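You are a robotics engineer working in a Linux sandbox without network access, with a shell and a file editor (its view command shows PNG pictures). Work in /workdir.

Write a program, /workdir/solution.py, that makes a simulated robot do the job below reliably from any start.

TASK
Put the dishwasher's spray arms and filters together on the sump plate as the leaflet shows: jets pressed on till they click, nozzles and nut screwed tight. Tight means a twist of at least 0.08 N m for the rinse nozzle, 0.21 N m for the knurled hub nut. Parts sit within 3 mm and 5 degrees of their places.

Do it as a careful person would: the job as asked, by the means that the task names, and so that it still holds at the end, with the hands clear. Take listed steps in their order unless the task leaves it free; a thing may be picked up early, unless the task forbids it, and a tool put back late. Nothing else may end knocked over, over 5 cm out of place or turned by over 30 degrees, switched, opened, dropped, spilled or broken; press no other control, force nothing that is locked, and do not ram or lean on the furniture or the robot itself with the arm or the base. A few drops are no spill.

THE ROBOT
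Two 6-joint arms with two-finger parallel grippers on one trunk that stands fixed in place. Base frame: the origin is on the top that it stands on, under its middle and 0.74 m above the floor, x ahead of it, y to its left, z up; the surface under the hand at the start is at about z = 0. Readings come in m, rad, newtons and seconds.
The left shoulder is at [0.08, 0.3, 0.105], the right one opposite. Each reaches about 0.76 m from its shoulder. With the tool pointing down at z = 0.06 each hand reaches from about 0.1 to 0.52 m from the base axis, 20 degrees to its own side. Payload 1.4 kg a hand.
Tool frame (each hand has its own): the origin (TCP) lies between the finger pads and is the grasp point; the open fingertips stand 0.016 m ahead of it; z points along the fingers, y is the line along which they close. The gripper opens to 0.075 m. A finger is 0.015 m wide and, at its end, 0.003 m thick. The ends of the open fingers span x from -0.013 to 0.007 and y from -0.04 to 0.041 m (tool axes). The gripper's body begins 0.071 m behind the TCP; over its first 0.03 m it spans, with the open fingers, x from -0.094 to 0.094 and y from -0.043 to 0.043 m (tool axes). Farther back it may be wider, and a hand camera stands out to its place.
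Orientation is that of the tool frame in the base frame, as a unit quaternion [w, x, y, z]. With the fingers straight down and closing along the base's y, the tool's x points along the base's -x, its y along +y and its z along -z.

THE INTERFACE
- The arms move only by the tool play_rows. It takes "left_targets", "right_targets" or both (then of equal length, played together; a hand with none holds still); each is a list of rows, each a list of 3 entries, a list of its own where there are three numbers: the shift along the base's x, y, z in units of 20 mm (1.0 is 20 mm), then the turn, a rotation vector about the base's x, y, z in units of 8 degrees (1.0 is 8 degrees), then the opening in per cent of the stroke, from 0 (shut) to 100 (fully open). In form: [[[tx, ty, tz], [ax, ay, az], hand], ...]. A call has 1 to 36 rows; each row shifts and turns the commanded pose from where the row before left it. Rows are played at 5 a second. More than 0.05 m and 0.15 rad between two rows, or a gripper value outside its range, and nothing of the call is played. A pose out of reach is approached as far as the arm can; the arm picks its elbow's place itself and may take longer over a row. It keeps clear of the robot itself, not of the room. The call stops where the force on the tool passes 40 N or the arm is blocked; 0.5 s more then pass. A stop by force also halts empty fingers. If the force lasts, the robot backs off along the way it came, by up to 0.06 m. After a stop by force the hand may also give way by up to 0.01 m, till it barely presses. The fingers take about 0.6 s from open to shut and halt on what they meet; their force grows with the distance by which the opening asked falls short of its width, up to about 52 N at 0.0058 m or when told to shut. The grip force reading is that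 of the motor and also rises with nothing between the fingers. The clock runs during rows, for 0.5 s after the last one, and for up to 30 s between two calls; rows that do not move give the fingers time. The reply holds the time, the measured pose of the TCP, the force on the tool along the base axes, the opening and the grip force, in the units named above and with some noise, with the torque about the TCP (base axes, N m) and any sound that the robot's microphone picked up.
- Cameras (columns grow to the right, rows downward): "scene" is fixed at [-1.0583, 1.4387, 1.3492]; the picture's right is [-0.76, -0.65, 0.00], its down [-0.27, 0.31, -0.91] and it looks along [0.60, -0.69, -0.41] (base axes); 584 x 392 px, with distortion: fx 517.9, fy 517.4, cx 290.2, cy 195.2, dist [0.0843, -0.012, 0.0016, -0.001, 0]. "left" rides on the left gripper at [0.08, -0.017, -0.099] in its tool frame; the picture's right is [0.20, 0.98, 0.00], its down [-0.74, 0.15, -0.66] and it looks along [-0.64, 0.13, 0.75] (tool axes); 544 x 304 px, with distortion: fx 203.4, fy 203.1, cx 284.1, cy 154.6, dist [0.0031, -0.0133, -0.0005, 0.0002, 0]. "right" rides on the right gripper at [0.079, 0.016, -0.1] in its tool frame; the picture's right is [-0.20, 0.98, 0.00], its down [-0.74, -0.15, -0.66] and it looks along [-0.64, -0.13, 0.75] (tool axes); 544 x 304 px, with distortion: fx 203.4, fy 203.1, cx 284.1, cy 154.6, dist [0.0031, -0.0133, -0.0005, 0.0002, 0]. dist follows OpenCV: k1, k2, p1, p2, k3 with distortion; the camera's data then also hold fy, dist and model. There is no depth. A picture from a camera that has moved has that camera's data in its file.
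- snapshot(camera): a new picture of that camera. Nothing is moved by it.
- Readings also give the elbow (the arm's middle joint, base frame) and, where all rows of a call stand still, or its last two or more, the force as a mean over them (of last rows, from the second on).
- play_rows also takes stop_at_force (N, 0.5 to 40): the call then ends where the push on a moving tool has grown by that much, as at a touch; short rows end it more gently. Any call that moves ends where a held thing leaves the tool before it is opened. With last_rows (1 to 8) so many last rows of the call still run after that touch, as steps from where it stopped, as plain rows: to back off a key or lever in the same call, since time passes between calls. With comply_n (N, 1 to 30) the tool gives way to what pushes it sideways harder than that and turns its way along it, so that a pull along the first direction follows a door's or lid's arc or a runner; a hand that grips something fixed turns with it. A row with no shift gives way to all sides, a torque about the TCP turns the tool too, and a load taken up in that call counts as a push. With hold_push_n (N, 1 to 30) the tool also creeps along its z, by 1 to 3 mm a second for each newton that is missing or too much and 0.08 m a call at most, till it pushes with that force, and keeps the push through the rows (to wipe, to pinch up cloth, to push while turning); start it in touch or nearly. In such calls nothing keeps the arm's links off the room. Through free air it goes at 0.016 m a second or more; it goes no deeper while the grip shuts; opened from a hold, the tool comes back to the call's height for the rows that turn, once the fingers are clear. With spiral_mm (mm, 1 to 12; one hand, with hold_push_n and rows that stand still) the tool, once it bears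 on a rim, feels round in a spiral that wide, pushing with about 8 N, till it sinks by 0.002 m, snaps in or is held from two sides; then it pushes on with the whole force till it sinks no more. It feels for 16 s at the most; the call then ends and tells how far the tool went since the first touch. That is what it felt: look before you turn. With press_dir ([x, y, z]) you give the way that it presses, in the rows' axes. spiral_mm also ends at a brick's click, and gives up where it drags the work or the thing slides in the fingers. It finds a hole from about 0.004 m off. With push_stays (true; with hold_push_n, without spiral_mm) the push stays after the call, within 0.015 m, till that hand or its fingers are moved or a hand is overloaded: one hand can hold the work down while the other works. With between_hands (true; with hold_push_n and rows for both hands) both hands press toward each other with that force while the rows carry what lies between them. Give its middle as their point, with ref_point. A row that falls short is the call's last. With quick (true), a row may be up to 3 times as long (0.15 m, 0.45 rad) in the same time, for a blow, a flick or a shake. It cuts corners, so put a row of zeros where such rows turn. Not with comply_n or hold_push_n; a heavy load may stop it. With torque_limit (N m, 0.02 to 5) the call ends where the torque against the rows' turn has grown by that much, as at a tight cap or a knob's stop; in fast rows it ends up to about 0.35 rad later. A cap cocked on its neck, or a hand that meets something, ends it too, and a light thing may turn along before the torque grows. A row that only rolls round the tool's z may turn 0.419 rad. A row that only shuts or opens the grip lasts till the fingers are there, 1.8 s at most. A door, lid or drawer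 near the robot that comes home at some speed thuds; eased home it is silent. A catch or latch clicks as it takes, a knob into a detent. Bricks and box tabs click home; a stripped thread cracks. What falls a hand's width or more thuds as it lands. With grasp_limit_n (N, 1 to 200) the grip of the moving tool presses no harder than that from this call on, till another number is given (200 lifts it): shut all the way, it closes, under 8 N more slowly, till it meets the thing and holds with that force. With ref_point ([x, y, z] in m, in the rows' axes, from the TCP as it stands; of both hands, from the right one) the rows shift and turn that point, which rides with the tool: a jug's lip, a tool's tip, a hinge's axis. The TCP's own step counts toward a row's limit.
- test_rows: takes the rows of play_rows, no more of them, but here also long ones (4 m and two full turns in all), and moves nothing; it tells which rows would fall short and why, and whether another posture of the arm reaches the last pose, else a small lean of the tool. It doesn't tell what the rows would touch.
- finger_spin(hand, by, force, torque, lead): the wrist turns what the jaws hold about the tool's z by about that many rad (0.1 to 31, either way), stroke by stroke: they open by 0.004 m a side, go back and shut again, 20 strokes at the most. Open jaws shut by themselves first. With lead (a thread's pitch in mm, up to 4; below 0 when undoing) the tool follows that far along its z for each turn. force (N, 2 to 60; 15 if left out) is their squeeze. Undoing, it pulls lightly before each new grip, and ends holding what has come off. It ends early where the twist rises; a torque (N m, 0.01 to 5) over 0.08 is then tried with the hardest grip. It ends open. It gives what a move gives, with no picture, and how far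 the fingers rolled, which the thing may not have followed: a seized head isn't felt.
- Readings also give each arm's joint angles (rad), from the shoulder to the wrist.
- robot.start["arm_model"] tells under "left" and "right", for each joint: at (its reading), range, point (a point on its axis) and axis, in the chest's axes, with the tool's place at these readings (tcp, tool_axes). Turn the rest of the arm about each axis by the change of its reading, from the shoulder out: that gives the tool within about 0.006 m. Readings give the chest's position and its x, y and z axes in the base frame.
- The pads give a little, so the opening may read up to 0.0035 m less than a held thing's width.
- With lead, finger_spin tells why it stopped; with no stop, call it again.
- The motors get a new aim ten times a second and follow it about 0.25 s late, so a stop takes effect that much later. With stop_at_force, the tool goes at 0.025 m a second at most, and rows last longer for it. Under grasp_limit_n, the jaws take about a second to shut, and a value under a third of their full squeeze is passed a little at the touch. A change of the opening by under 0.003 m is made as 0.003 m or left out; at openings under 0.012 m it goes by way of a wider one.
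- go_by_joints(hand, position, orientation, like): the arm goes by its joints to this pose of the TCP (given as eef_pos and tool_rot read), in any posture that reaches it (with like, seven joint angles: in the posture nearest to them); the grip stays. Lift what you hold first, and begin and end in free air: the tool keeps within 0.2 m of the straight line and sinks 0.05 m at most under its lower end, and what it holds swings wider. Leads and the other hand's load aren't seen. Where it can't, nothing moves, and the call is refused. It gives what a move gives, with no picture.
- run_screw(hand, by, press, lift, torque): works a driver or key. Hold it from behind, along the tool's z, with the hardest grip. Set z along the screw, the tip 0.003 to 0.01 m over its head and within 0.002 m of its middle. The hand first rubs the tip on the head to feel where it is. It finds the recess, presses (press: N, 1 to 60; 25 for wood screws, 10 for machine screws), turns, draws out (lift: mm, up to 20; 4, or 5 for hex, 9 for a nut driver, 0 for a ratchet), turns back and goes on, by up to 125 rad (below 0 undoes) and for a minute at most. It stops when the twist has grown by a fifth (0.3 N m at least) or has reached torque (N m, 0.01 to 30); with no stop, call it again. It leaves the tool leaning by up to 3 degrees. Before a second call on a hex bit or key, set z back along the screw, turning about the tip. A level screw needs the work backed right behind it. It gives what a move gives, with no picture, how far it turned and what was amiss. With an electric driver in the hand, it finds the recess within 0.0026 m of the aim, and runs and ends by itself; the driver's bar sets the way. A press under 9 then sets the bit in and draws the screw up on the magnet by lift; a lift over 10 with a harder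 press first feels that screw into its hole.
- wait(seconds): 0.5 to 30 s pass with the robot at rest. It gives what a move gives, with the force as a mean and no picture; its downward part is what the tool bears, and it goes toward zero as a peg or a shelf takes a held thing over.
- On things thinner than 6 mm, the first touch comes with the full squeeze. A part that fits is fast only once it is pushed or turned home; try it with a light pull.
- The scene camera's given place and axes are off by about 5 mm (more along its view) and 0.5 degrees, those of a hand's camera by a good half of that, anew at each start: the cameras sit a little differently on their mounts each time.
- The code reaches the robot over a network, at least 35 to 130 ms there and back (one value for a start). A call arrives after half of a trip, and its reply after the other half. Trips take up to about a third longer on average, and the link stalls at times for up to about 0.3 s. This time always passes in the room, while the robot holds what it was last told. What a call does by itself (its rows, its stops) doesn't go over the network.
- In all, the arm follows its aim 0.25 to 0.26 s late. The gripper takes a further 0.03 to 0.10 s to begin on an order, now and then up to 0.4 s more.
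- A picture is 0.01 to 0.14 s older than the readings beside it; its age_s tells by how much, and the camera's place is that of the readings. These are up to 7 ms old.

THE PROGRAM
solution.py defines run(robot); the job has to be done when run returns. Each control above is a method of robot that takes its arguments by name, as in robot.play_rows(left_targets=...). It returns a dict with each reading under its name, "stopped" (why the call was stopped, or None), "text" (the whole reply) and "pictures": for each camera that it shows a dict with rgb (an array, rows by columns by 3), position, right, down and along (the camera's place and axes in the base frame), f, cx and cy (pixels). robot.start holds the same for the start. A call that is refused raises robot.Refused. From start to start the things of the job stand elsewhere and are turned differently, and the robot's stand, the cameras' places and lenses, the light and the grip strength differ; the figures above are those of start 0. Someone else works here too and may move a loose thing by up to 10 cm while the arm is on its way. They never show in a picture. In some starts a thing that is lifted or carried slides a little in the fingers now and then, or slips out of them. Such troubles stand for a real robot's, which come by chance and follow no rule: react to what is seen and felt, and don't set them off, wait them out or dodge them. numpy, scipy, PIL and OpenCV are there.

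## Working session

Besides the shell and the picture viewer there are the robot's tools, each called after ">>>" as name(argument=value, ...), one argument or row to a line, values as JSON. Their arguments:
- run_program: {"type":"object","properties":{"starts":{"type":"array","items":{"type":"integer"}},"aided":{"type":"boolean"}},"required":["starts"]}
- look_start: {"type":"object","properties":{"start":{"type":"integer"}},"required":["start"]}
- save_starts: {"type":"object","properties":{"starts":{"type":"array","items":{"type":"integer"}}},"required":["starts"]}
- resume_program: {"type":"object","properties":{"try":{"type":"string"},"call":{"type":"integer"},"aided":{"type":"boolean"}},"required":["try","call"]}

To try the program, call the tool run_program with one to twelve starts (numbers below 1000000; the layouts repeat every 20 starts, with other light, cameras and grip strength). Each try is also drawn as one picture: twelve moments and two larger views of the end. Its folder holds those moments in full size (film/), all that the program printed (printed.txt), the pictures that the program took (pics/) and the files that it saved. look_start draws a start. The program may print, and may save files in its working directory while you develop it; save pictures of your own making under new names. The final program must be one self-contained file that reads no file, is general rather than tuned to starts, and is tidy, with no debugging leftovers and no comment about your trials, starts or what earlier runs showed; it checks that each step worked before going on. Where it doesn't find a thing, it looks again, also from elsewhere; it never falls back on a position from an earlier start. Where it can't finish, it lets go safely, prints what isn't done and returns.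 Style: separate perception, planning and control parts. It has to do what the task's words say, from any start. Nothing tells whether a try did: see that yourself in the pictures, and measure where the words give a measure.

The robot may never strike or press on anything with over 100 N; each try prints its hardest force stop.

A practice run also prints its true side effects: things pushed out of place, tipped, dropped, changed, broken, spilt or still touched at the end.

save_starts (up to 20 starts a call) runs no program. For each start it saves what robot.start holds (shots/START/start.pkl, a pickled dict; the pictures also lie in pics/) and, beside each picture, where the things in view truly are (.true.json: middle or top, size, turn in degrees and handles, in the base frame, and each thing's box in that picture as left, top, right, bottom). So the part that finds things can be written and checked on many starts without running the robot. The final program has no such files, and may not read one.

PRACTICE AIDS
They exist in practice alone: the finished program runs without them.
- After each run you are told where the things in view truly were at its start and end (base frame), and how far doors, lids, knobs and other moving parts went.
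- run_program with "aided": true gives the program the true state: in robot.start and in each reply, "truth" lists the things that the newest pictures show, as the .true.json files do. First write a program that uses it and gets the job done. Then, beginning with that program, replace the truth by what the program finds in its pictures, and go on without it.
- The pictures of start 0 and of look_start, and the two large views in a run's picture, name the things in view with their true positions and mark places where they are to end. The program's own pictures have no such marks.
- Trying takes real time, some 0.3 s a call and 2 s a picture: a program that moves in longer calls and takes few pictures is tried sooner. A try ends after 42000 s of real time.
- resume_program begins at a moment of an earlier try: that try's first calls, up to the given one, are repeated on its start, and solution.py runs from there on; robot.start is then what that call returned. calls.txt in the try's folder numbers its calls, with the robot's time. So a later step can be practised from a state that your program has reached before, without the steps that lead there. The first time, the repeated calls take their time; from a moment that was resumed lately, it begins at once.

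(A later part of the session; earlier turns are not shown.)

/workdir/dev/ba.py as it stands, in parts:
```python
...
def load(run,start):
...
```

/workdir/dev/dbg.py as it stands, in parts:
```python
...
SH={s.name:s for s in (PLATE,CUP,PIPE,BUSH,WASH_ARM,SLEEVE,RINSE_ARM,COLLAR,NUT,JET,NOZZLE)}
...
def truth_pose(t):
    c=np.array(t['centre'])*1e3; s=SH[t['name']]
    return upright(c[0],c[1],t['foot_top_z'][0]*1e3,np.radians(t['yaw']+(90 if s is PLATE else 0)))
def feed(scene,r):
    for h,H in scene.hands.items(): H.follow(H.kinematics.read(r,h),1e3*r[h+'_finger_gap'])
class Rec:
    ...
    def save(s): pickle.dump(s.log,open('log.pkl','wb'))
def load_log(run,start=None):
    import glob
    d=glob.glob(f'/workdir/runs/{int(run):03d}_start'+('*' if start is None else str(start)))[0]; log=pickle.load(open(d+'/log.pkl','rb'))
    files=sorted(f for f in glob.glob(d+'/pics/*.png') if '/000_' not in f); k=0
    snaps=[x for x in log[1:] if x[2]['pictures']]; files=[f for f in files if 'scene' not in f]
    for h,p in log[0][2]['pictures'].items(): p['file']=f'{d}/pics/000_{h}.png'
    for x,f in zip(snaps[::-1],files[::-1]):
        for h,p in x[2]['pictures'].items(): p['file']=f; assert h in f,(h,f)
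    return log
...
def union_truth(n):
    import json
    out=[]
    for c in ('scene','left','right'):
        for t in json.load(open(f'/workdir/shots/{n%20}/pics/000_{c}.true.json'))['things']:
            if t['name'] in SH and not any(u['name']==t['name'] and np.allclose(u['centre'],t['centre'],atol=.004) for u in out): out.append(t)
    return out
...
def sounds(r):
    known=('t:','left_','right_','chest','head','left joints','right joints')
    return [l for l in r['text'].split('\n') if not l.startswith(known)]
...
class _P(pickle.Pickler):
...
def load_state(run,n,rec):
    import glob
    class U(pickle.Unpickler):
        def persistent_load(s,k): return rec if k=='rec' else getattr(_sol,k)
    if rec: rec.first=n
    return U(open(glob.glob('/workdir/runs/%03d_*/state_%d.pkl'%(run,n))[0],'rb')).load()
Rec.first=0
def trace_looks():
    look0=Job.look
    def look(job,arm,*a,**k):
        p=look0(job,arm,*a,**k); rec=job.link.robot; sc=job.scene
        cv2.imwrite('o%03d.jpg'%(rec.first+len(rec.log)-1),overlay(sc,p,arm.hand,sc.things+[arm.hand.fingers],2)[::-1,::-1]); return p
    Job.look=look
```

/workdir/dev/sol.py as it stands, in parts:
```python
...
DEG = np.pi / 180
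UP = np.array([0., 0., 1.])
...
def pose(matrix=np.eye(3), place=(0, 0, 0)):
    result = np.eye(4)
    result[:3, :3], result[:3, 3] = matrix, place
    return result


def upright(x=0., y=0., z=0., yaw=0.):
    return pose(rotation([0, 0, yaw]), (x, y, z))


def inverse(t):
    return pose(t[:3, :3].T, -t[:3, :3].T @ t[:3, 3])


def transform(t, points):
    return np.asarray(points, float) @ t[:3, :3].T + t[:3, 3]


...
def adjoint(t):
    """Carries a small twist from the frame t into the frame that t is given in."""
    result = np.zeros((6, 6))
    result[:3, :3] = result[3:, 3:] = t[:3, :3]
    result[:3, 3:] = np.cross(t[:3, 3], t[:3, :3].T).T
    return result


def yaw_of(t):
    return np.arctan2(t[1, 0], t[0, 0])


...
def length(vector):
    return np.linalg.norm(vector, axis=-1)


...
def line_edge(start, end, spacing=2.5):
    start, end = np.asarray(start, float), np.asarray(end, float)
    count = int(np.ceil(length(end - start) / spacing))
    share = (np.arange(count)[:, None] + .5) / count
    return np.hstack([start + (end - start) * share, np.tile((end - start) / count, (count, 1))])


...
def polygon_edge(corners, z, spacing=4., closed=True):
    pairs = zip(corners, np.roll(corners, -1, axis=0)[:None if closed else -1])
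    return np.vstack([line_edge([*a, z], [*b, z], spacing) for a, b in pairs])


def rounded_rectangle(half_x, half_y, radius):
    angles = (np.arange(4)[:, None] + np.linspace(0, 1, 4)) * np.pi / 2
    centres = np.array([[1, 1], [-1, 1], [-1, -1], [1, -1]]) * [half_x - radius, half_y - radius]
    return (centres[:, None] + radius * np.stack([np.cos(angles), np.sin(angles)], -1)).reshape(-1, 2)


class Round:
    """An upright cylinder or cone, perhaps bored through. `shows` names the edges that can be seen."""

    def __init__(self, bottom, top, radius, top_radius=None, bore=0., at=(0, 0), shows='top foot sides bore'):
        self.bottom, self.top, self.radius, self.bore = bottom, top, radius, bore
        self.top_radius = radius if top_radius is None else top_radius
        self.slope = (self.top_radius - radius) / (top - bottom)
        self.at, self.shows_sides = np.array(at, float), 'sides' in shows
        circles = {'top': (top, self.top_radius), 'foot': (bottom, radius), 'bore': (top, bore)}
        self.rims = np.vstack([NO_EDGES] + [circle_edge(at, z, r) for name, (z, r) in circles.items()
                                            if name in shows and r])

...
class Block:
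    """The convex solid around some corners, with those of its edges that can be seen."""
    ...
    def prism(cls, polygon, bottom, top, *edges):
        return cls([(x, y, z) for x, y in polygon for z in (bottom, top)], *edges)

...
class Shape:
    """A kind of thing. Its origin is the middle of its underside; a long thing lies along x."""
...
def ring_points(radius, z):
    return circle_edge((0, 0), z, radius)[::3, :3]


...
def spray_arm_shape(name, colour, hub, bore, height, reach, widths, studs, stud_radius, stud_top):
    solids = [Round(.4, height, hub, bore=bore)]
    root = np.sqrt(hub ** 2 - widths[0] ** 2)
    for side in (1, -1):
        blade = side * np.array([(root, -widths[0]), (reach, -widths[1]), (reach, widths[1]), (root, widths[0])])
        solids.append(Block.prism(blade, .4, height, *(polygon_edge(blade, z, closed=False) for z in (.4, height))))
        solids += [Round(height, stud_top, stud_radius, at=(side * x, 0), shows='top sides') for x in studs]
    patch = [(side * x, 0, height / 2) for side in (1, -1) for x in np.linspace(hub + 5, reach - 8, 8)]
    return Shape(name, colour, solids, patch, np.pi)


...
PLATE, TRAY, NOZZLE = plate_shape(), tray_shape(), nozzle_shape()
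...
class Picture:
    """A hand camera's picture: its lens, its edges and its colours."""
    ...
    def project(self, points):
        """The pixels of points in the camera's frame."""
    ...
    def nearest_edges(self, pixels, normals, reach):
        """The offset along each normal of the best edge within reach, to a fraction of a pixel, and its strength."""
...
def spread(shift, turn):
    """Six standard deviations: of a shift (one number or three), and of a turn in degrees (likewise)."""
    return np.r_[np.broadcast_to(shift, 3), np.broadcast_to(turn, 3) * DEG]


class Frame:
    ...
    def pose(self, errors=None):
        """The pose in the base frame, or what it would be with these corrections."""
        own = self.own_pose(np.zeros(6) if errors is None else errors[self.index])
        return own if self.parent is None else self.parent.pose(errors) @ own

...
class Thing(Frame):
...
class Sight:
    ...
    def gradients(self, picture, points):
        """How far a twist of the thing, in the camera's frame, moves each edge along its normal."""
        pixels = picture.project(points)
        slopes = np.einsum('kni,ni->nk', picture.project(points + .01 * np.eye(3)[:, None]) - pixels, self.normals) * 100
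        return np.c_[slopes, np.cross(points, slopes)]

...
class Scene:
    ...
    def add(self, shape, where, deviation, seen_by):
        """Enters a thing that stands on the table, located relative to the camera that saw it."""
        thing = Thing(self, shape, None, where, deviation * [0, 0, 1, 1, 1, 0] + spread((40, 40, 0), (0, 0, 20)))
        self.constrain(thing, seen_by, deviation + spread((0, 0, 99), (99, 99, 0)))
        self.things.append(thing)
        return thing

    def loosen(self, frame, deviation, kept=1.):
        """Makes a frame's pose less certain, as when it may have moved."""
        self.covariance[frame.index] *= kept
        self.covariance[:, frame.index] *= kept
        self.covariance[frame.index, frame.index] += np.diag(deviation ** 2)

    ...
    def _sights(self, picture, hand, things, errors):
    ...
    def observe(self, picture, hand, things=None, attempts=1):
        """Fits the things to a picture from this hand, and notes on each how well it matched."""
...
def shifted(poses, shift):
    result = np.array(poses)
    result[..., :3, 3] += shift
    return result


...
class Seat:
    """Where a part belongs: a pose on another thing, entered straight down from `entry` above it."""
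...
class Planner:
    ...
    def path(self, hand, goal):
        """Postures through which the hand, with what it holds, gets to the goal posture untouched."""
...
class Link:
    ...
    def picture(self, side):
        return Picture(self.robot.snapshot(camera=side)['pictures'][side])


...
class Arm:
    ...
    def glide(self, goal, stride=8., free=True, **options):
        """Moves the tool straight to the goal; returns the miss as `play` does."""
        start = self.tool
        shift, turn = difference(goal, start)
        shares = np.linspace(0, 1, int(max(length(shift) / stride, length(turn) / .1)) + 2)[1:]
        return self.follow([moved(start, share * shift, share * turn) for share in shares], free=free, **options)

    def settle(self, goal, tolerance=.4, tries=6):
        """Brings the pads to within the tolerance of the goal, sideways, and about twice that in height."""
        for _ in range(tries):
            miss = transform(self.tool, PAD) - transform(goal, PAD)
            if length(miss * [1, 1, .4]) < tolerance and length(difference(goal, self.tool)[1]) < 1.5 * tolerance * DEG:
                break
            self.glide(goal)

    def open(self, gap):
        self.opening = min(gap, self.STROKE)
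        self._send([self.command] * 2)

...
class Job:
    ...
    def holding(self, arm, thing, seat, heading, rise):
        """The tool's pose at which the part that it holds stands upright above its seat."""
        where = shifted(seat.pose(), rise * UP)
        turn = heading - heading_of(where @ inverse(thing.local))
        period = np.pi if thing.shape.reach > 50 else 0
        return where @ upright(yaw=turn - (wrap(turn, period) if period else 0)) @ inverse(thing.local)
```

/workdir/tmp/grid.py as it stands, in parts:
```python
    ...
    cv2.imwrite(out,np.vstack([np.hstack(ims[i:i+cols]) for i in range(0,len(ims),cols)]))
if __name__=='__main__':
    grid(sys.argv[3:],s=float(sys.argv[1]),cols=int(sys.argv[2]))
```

```bash
cd /workdir; python3 - <<'EOF'
import sys; sys.path.insert(0,'dev')
from dbg import *
log=pickle.load(open('runs/018_start1/log.pkl','rb'))
for i,(n,k,r) in enumerate(log):
    if n=='snapshot' or not (10<i<45 or i>168): continue
    T=[t for t in r.get('truth',[]) if t['name'] in('rinse arm','rinse nozzle')]
    print(469+i,np.array(r['right_eef_pos'])*1e3,np.sum([x[0] for x in k['right_targets']],0)*20,r['right_wrist_force'],r['right_finger_gap'],[(*map(int,np.array(t['centre'])*1e3),t['yaw'],t['tilt']) for t in T if t['centre'][0]>.3 and t['centre'][2]>.05],sounds(r))
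print(log[-1][2].keys()); print(log[-2][2].keys())
EOF
ls runs/018_start1/film
```

```text
481 [372.9   5.1 165.9] [ 2.34 -1.79 -0.77] [-2.5, -2.4, -0.9] 0.016 [(320, -20, 117, 26.0, 0)] []
483 [373.7   6.8 152.9] [ -0.39   1.86 -11.28] [1.5, -0.1, 0.6] 0.016 [(320, -20, 117, 26.0, 0), (371, 4, 140, 10.0, 1)] []
485 [373.8   7.6 152.1] [-0.01  0.44 -2.11] [2.1, 1.1, 1.4] 0.016 [(320, -20, 117, 26.0, 0), (372, 4, 139, 10.0, 0)] []
486 [374.    7.2 152. ] [ 0.3  -0.82 -0.14] [0.7, 1.0, 0.6] 0.016 [(320, -20, 117, 26.0, 0), (371, 4, 139, 10.0, 0)] []
487 [374.4   7.5 144.5] [-0.44  0.36 -2.72] [2.7, 1.2, 2.1] 0.016 [(320, -21, 117, 25.0, 0), (372, 4, 131, 10.0, 0)] []
488 [374.4   7.5 144.5] [-0.02  0.01 -3.02] [2.9, 2.6, 2.2] 0.016 [(320, -21, 117, 25.0, 0), (372, 4, 131, 10.0, 0)] []
490 [375.2   7.6 147.7] [0.86 0.12 5.74] [-3.1, -2.4, -4.1] 0.016 [(320, -20, 120, 25.0, 0)] []
492 [375.6   8.2 148.8] [-0.41  2.15  1.37] [-3.5, -1.8, -4.7] 0.016 [(321, -20, 122, 25.0, 1)] []
493 [375.2   8.7 149. ] [-1.75 -0.    2.29] [1.8, 0.9, -0.4] 0.016 [(320, -20, 122, 25.0, 1)] []
494 [375.1   8.4 147.2] [-0.71 -0.21  1.7 ] [2.3, 1.8, -0.5] 0.016 [(320, -20, 120, 25.0, 1)] []
495 [374.5   7.8 148.7] [-0.55  0.15  6.35] [0.1, 0.5, -3.4] 0.016 [(320, -20, 121, 25.0, 1)] []
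496 [374.8   8.1 146.6] [-0.54 -0.24 -7.26] [2.8, 1.4, -1.0] 0.016 [(320, -20, 119, 24.0, 1)] []
497 [374.5   8.4 145. ] [-0.06  0.06 -3.14] [3.6, 1.8, -0.2] 0.016 [(320, -20, 117, 24.0, 0)] []
499 [374.3   7.5 152.6] [1.36 0.38 4.03] [-2.1, -2.3, -4.0] 0.016 [(320, -20, 125, 25.0, 0)] []
501 [373.8   7.9 149.4] [-3.63 -0.74  2.05] [2.6, 2.5, -0.2] 0.016 [(319, -20, 121, 25.0, 0), (372, 4, 136, 10.0, 0)] []
502 [373.5   7.9 156.1] [-0.2   0.29  6.11] [-0.8, -2.1, -3.5] 0.016 [(319, -20, 128, 25.0, 1), (372, 4, 143, 10.0, 1)] []
503 [373.8   8.  149.5] [-0.36 -0.96 -5.52] [3.8, 2.7, 0.2] 0.016 [(319, -20, 121, 25.0, 1), (372, 4, 136, 10.0, 1)] []
504 [374.    7.7 149.7] [ 1.11  0.59 -1.06] [-0.2, -1.5, -3.5] 0.016 [(319, -20, 121, 25.0, 1), (372, 4, 136, 10.0, 1)] []
505 [373.8   8.  149.8] [-1.34 -0.08 -0.4 ] [0.3, 0.0, -2.0] 0.016 [(319, -20, 121, 25.0, 1), (372, 4, 136, 10.0, 1)] []
506 [373.7   8.4 146.3] [ 0.51 -0.39 -3.03] [3.1, 2.0, -0.5] 0.016 [(319, -20, 118, 25.0, 1), (372, 4, 133, 10.0, 0)] []
508 [374.    7.8 153.7] [1.25 0.37 3.11] [-1.9, -2.5, -3.4] 0.016 [(319, -20, 126, 25.0, 1), (372, 5, 141, 10.0, 0)] []
510 [373.8   8.6 153.6] [-1.48  1.5   3.14] [-0.2, 0.2, -1.9] 0.016 [(319, -20, 125, 25.0, 1), (372, 5, 140, 10.0, 0)] []
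511 [373.7   8.6 151.1] [-0.16 -0.58 -1.08] [2.6, 2.3, -0.1] 0.016 [(319, -20, 123, 26.0, 0), (371, 5, 137, 10.0, 0)] []
512 [373.1   9.2 151.2] [-0.05  1.08  0.53] [1.9, 0.8, -2.1] 0.016 [(319, -20, 123, 26.0, 0), (371, 5, 137, 10.0, 0)] []
513 [373.1   9.2 151.2] [ 0.13 -0.22  0.42] [3.0, 0.6, -2.6] 0.016 [(319, -20, 123, 26.0, 0), (371, 6, 138, 10.0, 0)] []
638 [369.7   8.6 159. ] [-0.43  1.38  4.19] [3.9, 3.3, -1.4] 0.016 [(319, -20, 129, 28.0, 2), (370, 7, 146, 11.0, 2)] []
639 [369.6   8.5 156. ] [ -4.62  -3.41 -12.09] [3.0, 2.8, 0.5] 0.016 [(319, -20, 127, 28.0, 2), (370, 6, 143, 11.0, 2)] []
640 [369.9   8.4 150.6] [ 4.33  2.85 -0.32] [2.8, 0.4, -3.1] 0.016 [(319, -20, 122, 27.0, 1), (371, 6, 138, 10.0, 1)] []
641 [369.5   8.4 150.7] [-5.81 -2.74 -1.72] [6.6, 4.6, 0.6] 0.016 [(319, -20, 121, 27.0, 2), (370, 6, 137, 10.0, 2)] []
643 [345.9 -10.5 156.8] [3.94 2.16 7.8 ] [-1.7, -1.4, -1.6] 0.016 [(320, -20, 117, 27.0, 0), (343, -15, 145, 10.0, 6)] []
dict_keys(['stopped', 'text', 't', 'left_eef_pos', 'left_tool_rot', 'left_wrist_force', 'left_torque', 'left_finger_gap', 'left_gripper_force', 'left_joint angles', 'left_elbow', 'right_eef_pos', 'right_tool_rot', 'right_wrist_force', 'right_torque', 'right_finger_gap', 'right_gripper_force', 'right_joint angles', 'right_elbow', "right joints allow a turn about the tool's z of", 'chest position', 'chest axes', 'head pan, tilt', 'truth', 'pictures'])
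dict_keys(['stopped', 'text', 'taken', 'truth', 'pictures'])
00_650s.png
01_684s.png
02_684s.png
03_721s.png
04_721s.png
05_759s.png
06_759s.png
07_799s.png
08_799s.png
09_842s.png
10_842s.png
11_845s.png
```

```bash
cd /workdir
cat > solution.py <<'EOF'
import sys; sys.path.insert(0,'/workdir/dev')
from dbg import *
trace_looks()
RESUME=(18,483)
def run(robot):
    rec=Rec(robot)
    try:
        job,plate,seats,k,c,plan=load_state(*RESUME,rec); sc=job.scene; A=job.arms['right']
        rinse=seats[13].on; seat=Seat(NOZZLE,rinse,upright(57,0,14),8)
        G=lambda rise,h=0: job.holding(A,c,seat,plan.fitting+h*DEG,rise)
        def true(name):
            T=[t for t in rec.log[-1][2]['truth'] if t['name']==name and t['centre'][0]>.3 and t['centre'][2]>.05]
            return (*map(round,np.array(T[0]['centre'])*1e3),T[0]['yaw'],T[0]['tilt']) if T else None
        A.glide(G(14,60)); A.glide(G(14))
        for way in ((1,0),(-1,0),(0,1),(0,-1)):
          for m in (3,2.3,1.7,1.2,.7,0,-.7,-1.4):
            o=np.array(way)*m
            job.look(A); S=seat.pose(); d=S[:3,:2]@o; rel=lambda: transform(inverse(S),c.place)
            A.settle(shifted(G(11),d),.35,4); a=rel()
            A.glide(shifted(G(7),d),1.4,free=False); b=rel(); tb=true('rinse arm'),true('rinse nozzle')
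            A.glide(shifted(G(3),d),1.4,free=False); e=rel(); te=true('rinse arm')
            job.link.picture('right')
            A.glide(shifted(G(12),d),3,free=False); t=true('rinse arm')
            job.link.picture('right')
            print(o,a,b,e,tb,te,'up',t,'| est',S[:2,3],round(yaw_of(S)/DEG,1))
            sc.loosen(rinse,spread((.4,.4,.05),(.1,.1,1)))
            if t[2]>119:
                A.glide(G(4),3,free=False); A.glide(G(5,60),3,free=False); A.glide(G(14,60),3,free=False); t=true('rinse arm'); print('   undone',t)
                if t[2]>119: return
                A.glide(G(14)); sc.loosen(rinse,spread((.4,.4,.05),(.1,.1,3))); sc.loosen(c,spread(.3,1)); job.look(A); break
    finally: rec.save()
EOF
```

```text
(no output)
```

>>> resume_program(
  try="018_start1",
  call=483,
  aided=true,
)

```text
start 1: the program ran to its end; ended at 877 s after 208 calls; force stops 0; side effects: rinse nozzle2 is still touched; picture: runs/019_start1/film.png
truly, at the start (base frame, m): sump plate middle [0.32, -0.02, 0.07], turned -90.0 degrees; filter cup middle [0.45, 0.345, 0.025], turned -90.0 degrees; filter cup middle [0.445, -0.335, 0.025], turned -90.0 degrees; overflow pipe middle [0.445, -0.402, 0.051], turned -90.0 degrees; bearing bush middle [0.388, 0.368, 0.01], turned -90.0 degrees; wash arm middle [0.35, 0.228, 0.017], turned 0.0 degrees; spacer sleeve middle [0.377, 0.276, 0.016], turned 1.0 degrees; rinse arm middle [0.35, -0.265, 0.015], turned 0.0 degrees; top collar middle [0.342, -0.317, 0.008], turned -54.0 degrees; knurled hub nut middle [0.36, -0.404, 0.012], turned -90.0 degrees; wash jet middle [0.242, 0.37, 0.013], turned -90.0 degrees; wash jet middle [0.242, 0.315, 0.013], turned -90.0 degrees; wash jet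 middle [0.288, 0.37, 0.013], turned -90.0 degrees; wash jet middle [0.288, 0.315, 0.013], turned -90.0 degrees; wash jet middle [0.334, 0.37, 0.013], turned -90.0 degrees; wash jet middle [0.334, 0.315, 0.013], turned -90.0 degrees
truly, at the end (base frame, m): sump plate middle [0.32, -0.02, 0.07], turned -90.0 degrees; filter cup middle [0.284, 0.053, 0.029], turned -90.0 degrees; filter cup middle [0.284, -0.093, 0.029], turned -90.0 degrees; overflow pipe middle [0.377, -0.152, 0.055], turned -45.0 degrees; wash arm middle [0.32, -0.02, 0.077], turned -89.0 degrees; spacer sleeve middle [0.32, -0.02, 0.094], turned -66.0 degrees; rinse arm middle [0.319, -0.02, 0.117], turned 38.0 degrees; top collar middle [0.342, -0.317, 0.008], turned -54.0 degrees; wash jet middle [0.322, -0.131, 0.09], turned 166.0 degrees; wash jet middle [0.318, 0.091, 0.092], turned -119.0 degrees; wash jet middle [0.322, -0.098, 0.09], turned -150.0 degrees; wash jet middle [0.319, 0.058, 0.092], turned -131.0 degrees; wash jet middle [0.321, -0.065, 0.09], turned -150.0 degrees; wash jet middle [0.319, 0.025, 0.092], turned -108.0 degrees; rinse nozzle middle [0.274, -0.056, 0.128], turned -47.0 degrees; rinse nozzle middle [0.365, 0.016, 0.14], turned -49.0 degrees
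8, 37.0, 6) up (320, -20, 117, 37.0, 0) | est [365.24  15.72] 36.7
[0.  0.7] [-1.54  0.75 10.34] [-1.58  0.48  7.53] [-0.2   1.23  2.53] ((320, -20, 117, 37.0, 0), (363, 14, 136, -50.0, 2)) (320, -20, 118, 37.0, 6) up (320, -20, 117, 37.0, 0) | est [365.25  15.6 ] 36.4
[0 0] [-0.68 -1.4  10.78] [-1.64  0.05  8.22] [0.37 0.   3.57] ((320, -20, 117, 37.0, 0), (364, 13, 136, -50.0, 1)) (320, -20, 118, 37.0, 5) up (320, -20, 117, 37.0, 0) | est [365.16  15.58] 36.4
[-0.  -0.7] [ 0.48 -0.99 10.62] [-1.61 -0.98  8.03] [ 0.11 -0.93  4.18] ((320, -20, 117, 37.0, 0), (364, 13, 136, -49.0, 1)) (320, -20, 118, 37.0, 4) up (320, -20, 117, 37.0, 0) | est [365.29  15.57] 36.3
[-0.  -1.4] [ 0.   -1.46 11.22] [-1.16 -2.15  8.2 ] [ 0.94 -1.6   2.28] ((320, -20, 117, 37.0, 0), (366, 12, 136, -49.0, 1)) (320, -20, 118, 37.0, 7) up (320, -21, 117, 37.0, 0) | est [365.43  15.55] 36.4
[ 0 -3] [ 0.15 -3.18 10.8 ] [-1.34 -2.95  8.16] [ 0.42 -3.23  3.07] ((320, -20, 117, 37.0, 0), (366, 11, 136, -49.0, 1)) (320, -20, 118, 37.0, 6) up (320, -20, 117, 37.0, 0) | est [365.26  15.64] 36.5
[ 0.  -2.3] [ 0.09 -2.25 10.73] [ 0.49 -2.86  5.74] [ 0.63 -1.7   5.64] ((320, -20, 117, 37.0, 2), (367, 12, 135, -49.0, 1)) (320, -20, 117, 37.0, 3) up (320, -20, 117, 37.0, 0) | est [365.17  15.65] 36.6
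[ 0.  -1.7] [-0.38 -1.98 11.17] [-1.37 -3.01  7.98] [-0.68 -2.01  6.9 ] ((320, -20, 117, 37.0, 0), (366, 11, 136, -49.0, 2)) (320, -20, 117, 37.0, 1) up (320, -20, 117, 37.0, 0) | est [365.15  15.7 ] 36.6
[ 0.  -1.2] [-1.11 -1.46 11.1 ] [-0.63 -1.73  7.5 ] [-0.07 -1.28  6.36] ((320, -20, 117, 37.0, 1), (366, 13, 136, -49.0, 2)) (320, -20, 117, 37.0, 2) up (320, -20, 117, 38.0, 0) | est [365.14  15.82] 36.7
[ 0.  -0.7] [ 1.04 -0.96 13.31] [ 0.31 -0.79  8.23] [ 1.44 -0.8   4.68] ((320, -20, 117, 38.0, 0), (366, 14, 136, -49.0, 1)) (320, -20, 118, 38.0, 4) up (320, -21, 117, 38.0, 0) | est [365.01  15.99] 36.9
[0 0] [ 0.18 -0.3  12.39] [-0.49  0.16  8.13] [ 0.33 -0.34  4.44] ((320, -21, 117, 38.0, 0), (365, 14, 136, -49.0, 1)) (320, -21, 117, 37.0, 0) up (320, -21, 117, 37.0, 0) | est [365.1   15.92] 36.8
[-0.   0.7] [-0.2   0.45 10.54] [-0.05  0.47  7.87] [1.76 0.65 2.98] ((320, -20, 117, 37.0, 0), (364, 15, 136, -49.0, 1)) (320, -20, 118, 38.0, 6) up (320, -20, 117, 38.0, 0) | est [365.18  15.77] 36.6
[-0.   1.4] [-0.66  0.57  9.26] [-0.11  1.42  8.04] [0.21 1.4  4.3 ] ((320, -20, 117, 38.0, 0), (365, 16, 136, -49.0, 1)) (319, -20, 117, 38.0, 0) up (319, -20, 117, 38.0, 0) | est [365.26  16.41] 36.9
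```

```bash
cd /workdir; head -18 runs/019_start1/printed.txt | cut -c1-220
```

```text
[3 0] [ 2.65 -0.42 10.36] [2.83 0.32 6.62] [ 2.31 -0.5   2.07] ((320, -20, 117, 26.0, 0), (372, 6, 136, -50.0, 1)) (320, -20, 117, 27.0, 1) up (320, -20, 125, 27.0, 1) | est [370.89   6.3 ] 25.2
   undone (319, -20, 117, 28.0, 0)
[-3  0] [-2.82 -0.8  11.56] [-3.37  0.15 10.3 ] [-2.79 -0.01  5.12] ((319, -20, 117, 28.0, 0), (366, 6, 139, -50.0, 1)) (320, -20, 117, 28.0, 2) up (320, -20, 117, 28.0, 0) | est [370.06   8.02] 27.2
[-2.3  0. ] [-2.68  0.16 11.58] [-1.39 -0.36  7.45] [-0.7   0.89  4.85] ((320, -20, 117, 28.0, 0), (368, 6, 136, -50.0, 1)) (320, -20, 117, 28.0, 3) up (320, -20, 117, 28.0, 0) | est [370.23   8.28] 27.4
[-1.7  0. ] [-1.8  -0.34 10.37] [-1.38  0.09  6.98] [-0.08  0.22  4.97] ((320, -20, 117, 28.0, 0), (368, 6, 136, -50.0, 1)) (320, -20, 117, 29.0, 3) up (320, -20, 117, 29.0, 0) | est [369.96   8.73] 28.0
[-1.2  0. ] [-1.39 -0.18 11.33] [ 0.08 -0.6   7.53] [0.53 0.75 3.33] ((320, -20, 117, 29.0, 0), (369, 7, 136, -50.0, 1)) (319, -20, 117, 29.0, 1) up (319, -20, 123, 29.0, 1) | est [370.06   8.82] 28.0
   undone (321, -20, 117, 38.0, 0)
[0 3] [ 1.21  3.44 11.07] [0.51 3.11 7.2 ] [0.43 3.71 6.03] ((321, -20, 117, 38.0, 0), (364, 18, 136, -50.0, 1)) (321, -20, 117, 38.0, 1) up (320, -20, 117, 38.0, 0) | est [365.47  16.22] 37.2
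[0.  2.3] [ 0.    2.93 11.63] [-0.1   2.68  7.39] [0.18 2.82 6.09] ((321, -20, 117, 38.0, 0), (363, 17, 136, -50.0, 1)) (321, -20, 117, 38.0, 2) up (320, -20, 117, 38.0, 0) | est [365.58  16.15] 37.1
[0.  1.7] [-0.04  2.25 12.36] [-0.92  1.53  7.88] [-0.19  2.28  4.3 ] ((320, -20, 117, 38.0, 0), (363, 16, 136, -50.0, 1)) (320, -20, 118, 37.0, 4) up (320, -20, 117, 37.0, 0) | est [365.55  16.13] 37.0
[0.  1.2] [ 0.11  1.66 10.65] [-0.42  1.71  7.79] [1.12 1.86 2.54] ((320, -20, 117, 37.0, 0), (363, 16, 136, -50.0, 1)) (320, -20, 118, 37.0, 6) up (320, -20, 117, 37.0, 0) | est [365.24  15.72] 36.7
[0.  0.7] [-1.54  0.75 10.34] [-1.58  0.48  7.53] [-0.2   1.23  2.53] ((320, -20, 117, 37.0, 0), (363, 14, 136, -50.0, 2)) (320, -20, 118, 37.0, 6) up (320, -20, 117, 37.0, 0) | est [365.25  15.6 ] 36.4
[0 0] [-0.68 -1.4  10.78] [-1.64  0.05  8.22] [0.37 0.   3.57] ((320, -20, 117, 37.0, 0), (364, 13, 136, -50.0, 1)) (320, -20, 118, 37.0, 5) up (320, -20, 117, 37.0, 0) | est [365.16  15.58] 36.4
[-0.  -0.7] [ 0.48 -0.99 10.62] [-1.61 -0.98  8.03] [ 0.11 -0.93  4.18] ((320, -20, 117, 37.0, 0), (364, 13, 136, -49.0, 1)) (320, -20, 118, 37.0, 4) up (320, -20, 117, 37.0, 0) | est [365.29  15.57] 36.3
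[-0.  -1.4] [ 0.   -1.46 11.22] [-1.16 -2.15  8.2 ] [ 0.94 -1.6   2.28] ((320, -20, 117, 37.0, 0), (366, 12, 136, -49.0, 1)) (320, -20, 118, 37.0, 7) up (320, -21, 117, 37.0, 0) | est [365.43  15.55] 36.4
[ 0 -3] [ 0.15 -3.18 10.8 ] [-1.34 -2.95  8.16] [ 0.42 -3.23  3.07] ((320, -20, 117, 37.0, 0), (366, 11, 136, -49.0, 1)) (320, -20, 118, 37.0, 6) up (320, -20, 117, 37.0, 0) | est [365.26  15.64] 36.5
[ 0.  -2.3] [ 0.09 -2.25 10.73] [ 0.49 -2.86  5.74] [ 0.63 -1.7   5.64] ((320, -20, 117, 37.0, 2), (367, 12, 135, -49.0, 1)) (320, -20, 117, 37.0, 3) up (320, -20, 117, 37.0, 0) | est [365.17  15.65] 36.6
[ 0.  -1.7] [-0.38 -1.98 11.17] [-1.37 -3.01  7.98] [-0.68 -2.01  6.9 ] ((320, -20, 117, 37.0, 0), (366, 11, 136, -49.0, 2)) (320, -20, 117, 37.0, 1) up (320, -20, 117, 37.0, 0) | est [365.15  15.7 ] 36.6
```

```bash
cd /workdir; python3 - <<'EOF'
import sys; sys.path.insert(0,'dev')
from dbg import *
seen=set()
for n in range(0,20):
    for t in union_truth(n):
        if t['name'] not in seen and abs(t['yaw'])%90==0: seen.add(t['name']); print(t)
R=[]
for run in (15,16,17,18,19):
    log=pickle.load(open('runs/%03d_start1/log.pkl'%run,'rb'))
    for n,k,r in log:
        T=r.get('truth',[]); a=[t for t in T if t['name']=='rinse arm']
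        for t in T:
            if a and t['name']=='rinse nozzle' and t['centre'][0]<.3 and .12<t['centre'][2]<.131 and t['tilt']==0 and a[0]['tilt']==0 and t['centre'][1]>-.07 and t['centre'][0]>.25:
                R.append((*(np.array(t['centre'])-a[0]['centre'])[:2]*1e3,a[0]['yaw']))
R=np.unique(np.round(R,1),axis=0); print(len(R)); print(np.c_[length(R[:,:2]),R[:,2]].T, length(R[:,:2]).mean())
EOF
```

```text
{'name': 'filter cup', 'centre': [0.45, 0.295, 0.025], 'size': [0.045, 0.045, 0.042], 'yaw': -90.0, 'tilt': 0, 'foot_top_z': [0.004, 0.046], 'box': [195, 295, 206, 308]}
{'name': 'overflow pipe', 'centre': [0.445, -0.452, 0.051], 'size': [0.024, 0.024, 0.093], 'yaw': -90.0, 'tilt': 0, 'foot_top_z': [0.004, 0.097], 'box': [309, 224, 314, 242]}
{'name': 'bearing bush', 'centre': [0.388, 0.318, 0.01], 'size': [0.032, 0.03, 0.012], 'yaw': -90.0, 'tilt': 0, 'foot_top_z': [0.004, 0.016], 'box': [203, 308, 210, 315]}
{'name': 'wash arm', 'centre': [0.35, 0.178, 0.017], 'size': [0.25, 0.038, 0.026], 'yaw': 0.0, 'tilt': 0, 'foot_top_z': [0.004, 0.03], 'box': [216, 286, 247, 309]}
{'name': 'spacer sleeve', 'centre': [0.388, 0.258, 0.016], 'size': [0.026, 0.025, 0.024], 'yaw': -90.0, 'tilt': 0, 'foot_top_z': [0.004, 0.028], 'box': [214, 299, 221, 308]}
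{'name': 'rinse arm', 'centre': [0.35, -0.315, 0.015], 'size': [0.236, 0.029, 0.022], 'yaw': 0.0, 'tilt': 0, 'foot_top_z': [0.004, 0.026], 'box': [290, 246, 329, 265]}
{'name': 'top collar', 'centre': [0.36, -0.392, 0.008], 'size': [0.028, 0.027, 0.008], 'yaw': -90.0, 'tilt': 0, 'foot_top_z': [0.004, 0.012]}
{'name': 'knurled hub nut', 'centre': [0.36, -0.454, 0.012], 'size': [0.032, 0.03, 0.016], 'yaw': -90.0, 'tilt': 0, 'foot_top_z': [0.004, 0.02], 'box': [322, 242, 327, 247]}
{'name': 'wash jet', 'centre': [0.288, 0.32, 0.013], 'size': [0.016, 0.016, 0.017], 'yaw': -90.0, 'tilt': 0, 'foot_top_z': [0.004, 0.021]}
{'name': 'rinse nozzle', 'centre': [0.245, -0.392, 0.013], 'size': [0.017, 0.02, 0.017], 'yaw': -90.0, 'tilt': 0, 'foot_top_z': [0.004, 0.021]}
{'name': 'sump plate', 'centre': [0.32, -0.02, 0.07], 'size': [0.32, 0.17, 0.139], 'yaw': -90.0, 'tilt': 0, 'foot_top_z': [0.0, 0.139], 'box': [251, 140, 351, 191]}
24
[[ 57.56  57.87  58.6   58.18  58.18  57.78  57.78  59.06  58.59  58.14  58.18  58.18  57.71  57.71  57.25  57.8   59.2   58.6   58.01  58.41  58.41  57.8   57.8   57.63]
 [  8.   -10.    26.    24.    25.    23.    24.    28.    28.    26.    28.    29.    27.    28.    27.    29.    37.    37.    37.    37.    38.    37.    38.    38.  ]] 58.100775194324875
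```

```bash
cd /workdir; cat > tmp/cal.py <<'EOF'
import sys; sys.path.insert(0,'dev')
from dbg import *
import sol, copy, glob, os
PRI={}
VAL=pickle.load(open('tmp/calval.pkl','rb')) if os.path.exists('tmp/calval.pkl') else {}
def make(name,V):
    used=[]
    def P(k,v,sd=.8):
        k=name+'.'+k; PRI[k]=(v,sd); used.append(k); return V.get(k,v)
    def ring(col,r,b,h): 
        return Shape(name,col,[Round(P('foot',.4,.3),P('h',h-.4,.3),P('r',r,.4),bore=P('bore',b))],ring_points((r+b)/2,h))
    if name=='rinse arm': s=spray_arm_shape(name,'grey',P('hub',14.6),P('bore',8),P('h',13.8,.3),P('reach',117.7,.3),(P('w',6.3),P('w',6.3)),(P('s0',58,.1),P('s1',108,1.5)),P('sr',2.4),P('st',21.6,.4))
    if name=='wash arm': s=spray_arm_shape(name,'blue',P('hub',19.5),P('bore',7.5),P('h',17.5,.5),P('reach',124.7,.4),(P('w0',15.3),P('w1',10.5)),(P('s0',45,.1),P('s1',78,.1),P('s2',111,.1)),P('sr',3.7),P('st',25.4,.6))
    if name=='rinse nozzle':
        corners=P('r',9.85,.2)*np.array([(np.cos(a),np.sin(a)) for a in np.arange(6)*np.pi/3]); f,h=P('foot',.3,.2),P('h',11)
        edges=[polygon_edge(corners,z,2.2) for z in (f,h)]+[line_edge([*c,f],[*c,h]) for c in corners]
        s=Shape(name,'yellow',[Block.prism(corners,f,h,*edges),Round(h,P('top',16.9,.3),P('r0',8.4),P('r1',3.5),shows='top sides')],ring_points(6,8),np.pi/3)
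    if name=='wash jet': s=Shape(name,'yellow',[Round(P('foot',.3,.2),P('h',12.6),P('r',7.9,.2)),Round(P('h',12.6),P('top',17,.3),P('r',7.9,.2),P('r1',3.5),bore=P('bore',1.5),shows='sides bore')],ring_points(5,8))
    if name=='bearing bush': s=ring('grey',15.7,7.3,12)
    if name=='spacer sleeve': s=ring('dark',12.7,7.9,24)
    if name=='top collar': s=ring('green',13.8,4.4,8)
    if name=='knurled hub nut': s=ring('dark',15.6,4.1,16)
    if name=='overflow pipe': s=Shape(name,'dark',[Round(.4,P('h',92.8,.3),P('r',11.8,.3),bore=P('bore',8.6))],[z*UP for z in range(10,85,8)])
    if name=='filter cup': s=Shape(name,'grey',[Round(.4,P('h',26),P('r0',21.9),P('r',22.1,.4),bore=21.1,shows='top foot sides'),Round(0,1,21,shows=''),Round(P('k0',32),P('k1',41.6,.4),P('kr',7.6))],ring_points(16,15))
    if name=='sump plate':
        outline=rounded_rectangle(P('hx',84.7,.3),P('hy',159.7,.3),P('rc',10,2)); F=P('floor',6.6); z1,z2,z3,z4,z5=P('z1',13.1),P('z2',23.7),P('boss',51.8,.3),P('shaft',120.8,.4),P('spindle',138.5,.6)
        solids=[Block.prism(outline,0,F,polygon_edge(outline,.4,5),polygon_edge(outline,P('rim',10.7),5)),
          Round(F,P('sock_h',26.1),P('sock_r',15.2),bore=P('sock_b',12.5),at=(P('sock_x',57.3),P('sock_y',-132.3))),
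          Round(F,z1,P('r1',25.4),shows='foot sides'),Round(z1,z2,P('r1',25.4),P('r2',17),shows='sides'),Round(z2,z3,P('r2',17),shows='top sides'),Round(z3,z4,P('r3',6.9)),Round(z4,z5,P('r4',3.9),shows='top sides')]
        for k in (1,-1):
            at=(P('seat_x',-35),k*P('seat_y',72.5))
            solids+=[Round(F,P('seat_h',19.4),P('seat_r',25.6),bore=P('seat_b',23.3),at=at,shows='foot sides bore'),Round(0,F+.3,P('seat_in',19.8),at=at,shows='top')]
        s=Shape(name,'grey',solids,PLATE.patch,2*np.pi)
    return s,sorted(set(used))
def bank(V):
    B={}
    for name in SH:
        s,keys=make(name,V); B[name]=(s,keys,[make(name,{**V,k:V.get(k,PRI[k][0])+1e-4})[0] for k in keys])
    return B
def frames(every):
    out=[]
    for run,st in ((11,None),(13,(11,260)),(14,(13,380)),(17,(16,466)),(18,(17,469)),(19,(18,483))):
        d=glob.glob('runs/%03d_*'%run)[0]; log=pickle.load(open(d+'/log.pkl','rb'))
        files=sorted((f for f in glob.glob(d+'/pics/*.png') if '/000_' not in f and 'scene' not in f),key=lambda f:int(os.path.basename(f).split('_')[0]))
        idx=[i for i,x in enumerate(log) if x[0]=='snapshot']; assert len(idx)==len(files),(run,len(idx),len(files))
        for j,(i,f) in enumerate(zip(idx,files)):
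            if run in (18,19) and j%12: continue
            last=[x[2] for x in log[:i] if 'left_eef_pos' in x[2]]
            if last: out.append((run,f,log[i][1]['camera'],log[i][2],last[-1]))
    return out
if __name__=='__main__':
    B=bank(VAL); keys=sorted(PRI); K={k:i for i,k in enumerate(keys)}
    N=np.zeros((len(keys),)*2); g=np.zeros(len(keys)); base=load_state(14,408,None)[0].scene; fits={}
    FR=frames(1); part=int(sys.argv[1])
    for run,f,side,snap,read in FR[part::2]:
        sc=copy.deepcopy(base); keep=np.concatenate([np.arange(fr.index.start,fr.index.stop) for fr in sc.frames[:12]]); sc.frames=sc.frames[:12]; sc.things=[]; sc.covariance=sc.covariance[np.ix_(keep,keep)]
        feed(sc,read); H=sc.hands[side]; sc.loosen(H.base,spread(1.5,.1)); sc.loosen(H.tool,spread(.7,.3))
        pic=Picture({**snap['pictures'][side],'rgb':cv2.imread(f)[:,:,::-1]})
        for t in snap['truth']:
            if t['name'] in SH and t['tilt']<2:
                s=B[t['name']][0]; w=truth_pose(t); w[2,3]=t['centre'][2]*1e3-s.height/2-.1
                sc.things.append(Thing(sc,s,None,w,spread(.5,(.4,.4,.5) if s.period else (.4,.4,.01))))
        for _ in range(2): sc.observe(pic,H,sc.things+[H.fingers])
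        cam=H.camera.pose()
        for t,si in sc._sights(pic,H,sc.things,None).items():
            fits.setdefault(t.shape.name,[]).append(t.fit)
            if t.fit<.22 or si.weights.sum()<8: continue
            s,ks,pert=B[t.shape.name]; w=t.pose(); eye=transform(inverse(w),cam[:3,3]); E=s.edges(eye)[:,:3]
            ix=np.array([np.argmin(np.abs(E-p).sum(1)) for p in si.own_points]); rel=inverse(cam)@w
            G=si.gradients(pic,si.points); J=np.zeros((len(ix),len(ks)))
            for j,p in enumerate(pert):
                E2=p.edges(eye)[:,:3]
                if E2.shape==E.shape: J[:,j]=(((E2-E)[ix]/1e-4)@rel[:3,:3].T*G[:,:3]).sum(1)
            off,st=pic.nearest_edges(pic.project(si.points),si.normals,2.)
            W=si.weights*np.minimum(st/10,1)**2/(1+(off/.8)**2)**2; W*=min(1,3/np.sqrt(W.sum()+1e-9))/.3**2
            Gp=G@adjoint(rel); sd=spread(1,1) if s.reach<50 else spread(1,.4)
            A=np.c_[J,Gp]; M=A.T@(A*W[:,None]); b=A.T@(W*off); n=len(ks); M[n:,n:]+=np.diag(sd**-2.)
            S=M[:n,n:]@np.linalg.inv(M[n:,n:]); i=[K[k] for k in ks]
            N[np.ix_(i,i)]+=M[:n,:n]-S@M[n:,:n]; g[i]+=b[:n]-S@b[n:]
    pickle.dump((keys,N,g,PRI,fits),open('tmp/cal%d.pkl'%part,'wb'))
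EOF
cat > tmp/cal2.py <<'EOF'
import pickle,os,numpy as np
VAL=pickle.load(open('tmp/calval.pkl','rb')) if os.path.exists('tmp/calval.pkl') else {}
a,b=[pickle.load(open('tmp/cal%d.pkl'%i,'rb')) for i in (0,1)]; keys,PRI=a[0],a[3]; N=(a[1]+b[1])/8; g=(a[2]+b[2])/8
v=np.array([VAL.get(k,PRI[k][0]) for k in keys]); m,s=np.array([PRI[k] for k in keys]).T
C=np.linalg.inv(N+np.diag(s**-2.)); d=C@(g+(m-v)/s**2)*1.3
last=None
for k,x,e,dd in zip(keys,v+d,np.sqrt(np.diag(C)),d):
    n,p=k.split('.')
    if n!=last: print('\n'+n,'fit %.2f n%d:'%(np.median(a[4].get(n,[])+b[4].get(n,[])),len(a[4].get(n,[])+b[4].get(n,[]))),end=' '); last=n
    print('%s=%.2f(%+.1f±%.1f)'%(p,x,dd,e),end=' ')
pickle.dump(dict(zip(keys,v+d)),open('tmp/calval.pkl','wb'))
EOF
rm -f tmp/calval.pkl; export OMP_NUM_THREADS=1 OPENBLAS_NUM_THREADS=1; time (python3 tmp/cal.py 0 & python3 tmp/cal.py 1; wait); python3 tmp/cal2.py
```

```text
Traceback (most recent call last):
  File "/workdir/tmp/cal.py", line 54, in <module>
    FR=frames(1); part=int(sys.argv[1])
  File "/workdir/tmp/cal.py", line 45, in frames
    idx=[i for i,x in enumerate(log) if x[0]=='snapshot']; assert len(idx)==len(files),(run,len(idx),len(files))
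                                                                  ^^^^^^^^^^^^^^^^^^^^
AssertionError: (13, 24, 25)
Traceback (most recent call last):
  File "/workdir/tmp/cal.py", line 54, in <module>
    FR=frames(1); part=int(sys.argv[1])
  File "/workdir/tmp/cal.py", line 45, in frames
    idx=[i for i,x in enumerate(log) if x[0]=='snapshot']; assert len(idx)==len(files),(run,len(idx),len(files))
                                                                  ^^^^^^^^^^^^^^^^^^^^
AssertionError: (13, 24, 25)

real	0m0.608s
user	0m0.991s
sys	0m0.062s
Traceback (most recent call last):
  File "/workdir/tmp/cal2.py", line 3, in <module>
    a,b=[pickle.load(open('tmp/cal%d.pkl'%i,'rb')) for i in (0,1)]; keys,PRI=a[0],a[3]; N=(a[1]+b[1])/8; g=(a[2]+b[2])/8
                     ~~~~^^^^^^^^^^^^^^^^^^^^^^^^
FileNotFoundError: [Errno 2] No such file or directory: 'tmp/cal0.pkl'
```

```bash
cd /workdir; sed -i "s/; assert len(idx)==len(files),(run,len(idx),len(files))/; files=files[-len(idx):]/" tmp/cal.py; export OMP_NUM_THREADS=1 OPENBLAS_NUM_THREADS=1; for i in 1 2 3; do time (python3 tmp/cal.py 0 & python3 tmp/cal.py 1; wait); python3 tmp/cal2.py > tmp/cal.txt; done; cat tmp/cal.txt
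```

```text
bearing bush fit 0.47 n45: bore=7.40(+0.0±0.1) foot=0.43(+0.0±0.2) h=11.59(-0.0±0.2) r=15.80(+0.0±0.1) 
filter cup fit 0.45 n93: h=25.76(-0.1±0.2) k0=32.39(-0.0±0.3) k1=41.14(-0.1±0.2) kr=7.67(+0.0±0.0) r=21.78(-0.1±0.1) r0=22.37(+0.1±0.1) 
knurled hub nut fit 0.40 n61: bore=3.76(-0.0±0.1) foot=0.44(+0.0±0.2) h=15.60(-0.0±0.2) r=15.24(-0.0±0.1) 
overflow pipe fit 0.53 n61: bore=8.44(-0.0±0.1) h=92.63(-0.0±0.2) r=11.59(-0.0±0.0) 
rinse arm fit 0.44 n84: bore=7.95(-0.0±0.1) h=13.91(+0.0±0.1) hub=14.65(+0.0±0.1) reach=117.54(-0.0±0.2) s0=58.01(-0.0±0.1) s1=107.08(-0.3±0.2) sr=2.29(-0.0±0.0) st=21.64(+0.0±0.1) w=6.26(-0.0±0.0) 
rinse nozzle fit 0.26 n37: foot=0.30(-0.0±0.2) h=10.94(-0.0±0.2) r=9.89(-0.0±0.1) r0=9.01(+0.1±0.2) r1=3.38(-0.0±0.1) top=16.91(+0.0±0.2) 
spacer sleeve fit 0.60 n78: bore=7.20(-0.1±0.1) foot=0.55(+0.0±0.2) h=23.47(-0.0±0.2) r=12.62(-0.0±0.0) 
sump plate fit 0.49 n109: boss=51.67(-0.1±0.2) floor=6.56(+0.1±0.2) hx=84.31(-0.1±0.1) hy=159.79(-0.0±0.2) r1=25.12(+0.0±0.1) r2=16.79(-0.0±0.1) r3=6.88(+0.0±0.0) r4=3.82(-0.0±0.0) rc=8.56(-0.4±0.5) rim=10.60(-0.0±0.1) seat_b=23.35(+0.0±0.1) seat_h=19.88(+0.1±0.2) seat_in=19.30(-0.1±0.2) seat_r=26.07(+0.1±0.1) seat_x=-35.25(-0.1±0.1) seat_y=72.18(-0.0±0.1) shaft=121.01(-0.0±0.2) sock_b=12.63(+0.0±0.2) sock_h=25.88(-0.0±0.2) sock_r=15.52(+0.1±0.1) sock_x=57.88(+0.1±0.2) sock_y=-132.40(-0.0±0.2) spindle=138.64(+0.0±0.2) z1=13.02(-0.0±0.7) z2=23.61(-0.0±0.8) 
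top collar fit 0.57 n61: bore=3.90(-0.0±0.1) foot=0.60(+0.0±0.2) h=7.44(-0.0±0.2) r=13.53(-0.0±0.1) 
wash arm fit 0.51 n84: bore=7.59(+0.0±0.1) h=16.52(-0.1±0.1) hub=19.70(+0.0±0.1) reach=124.53(-0.1±0.2) s0=45.01(-0.0±0.1) s1=78.01(+0.0±0.1) s2=111.00(-0.0±0.1) sr=3.82(+0.0±0.0) st=24.34(-0.1±0.1) w0=15.44(+0.0±0.1) w1=10.55(+0.0±0.1) 
wash jet fit 0.56 n312: bore=1.48(-0.0±0.0) foot=0.40(+0.0±0.1) h=12.71(-0.0±0.1) r=7.86(-0.0±0.0) r1=3.67(+0.0±0.1) top=17.08(-0.0±0.1) 
real	0m31.099s
user	0m59.204s
sys	0m0.720s

real	0m31.174s
user	1m0.564s
sys	0m0.519s

real	0m33.345s
user	1m3.745s
sys	0m0.725s
```

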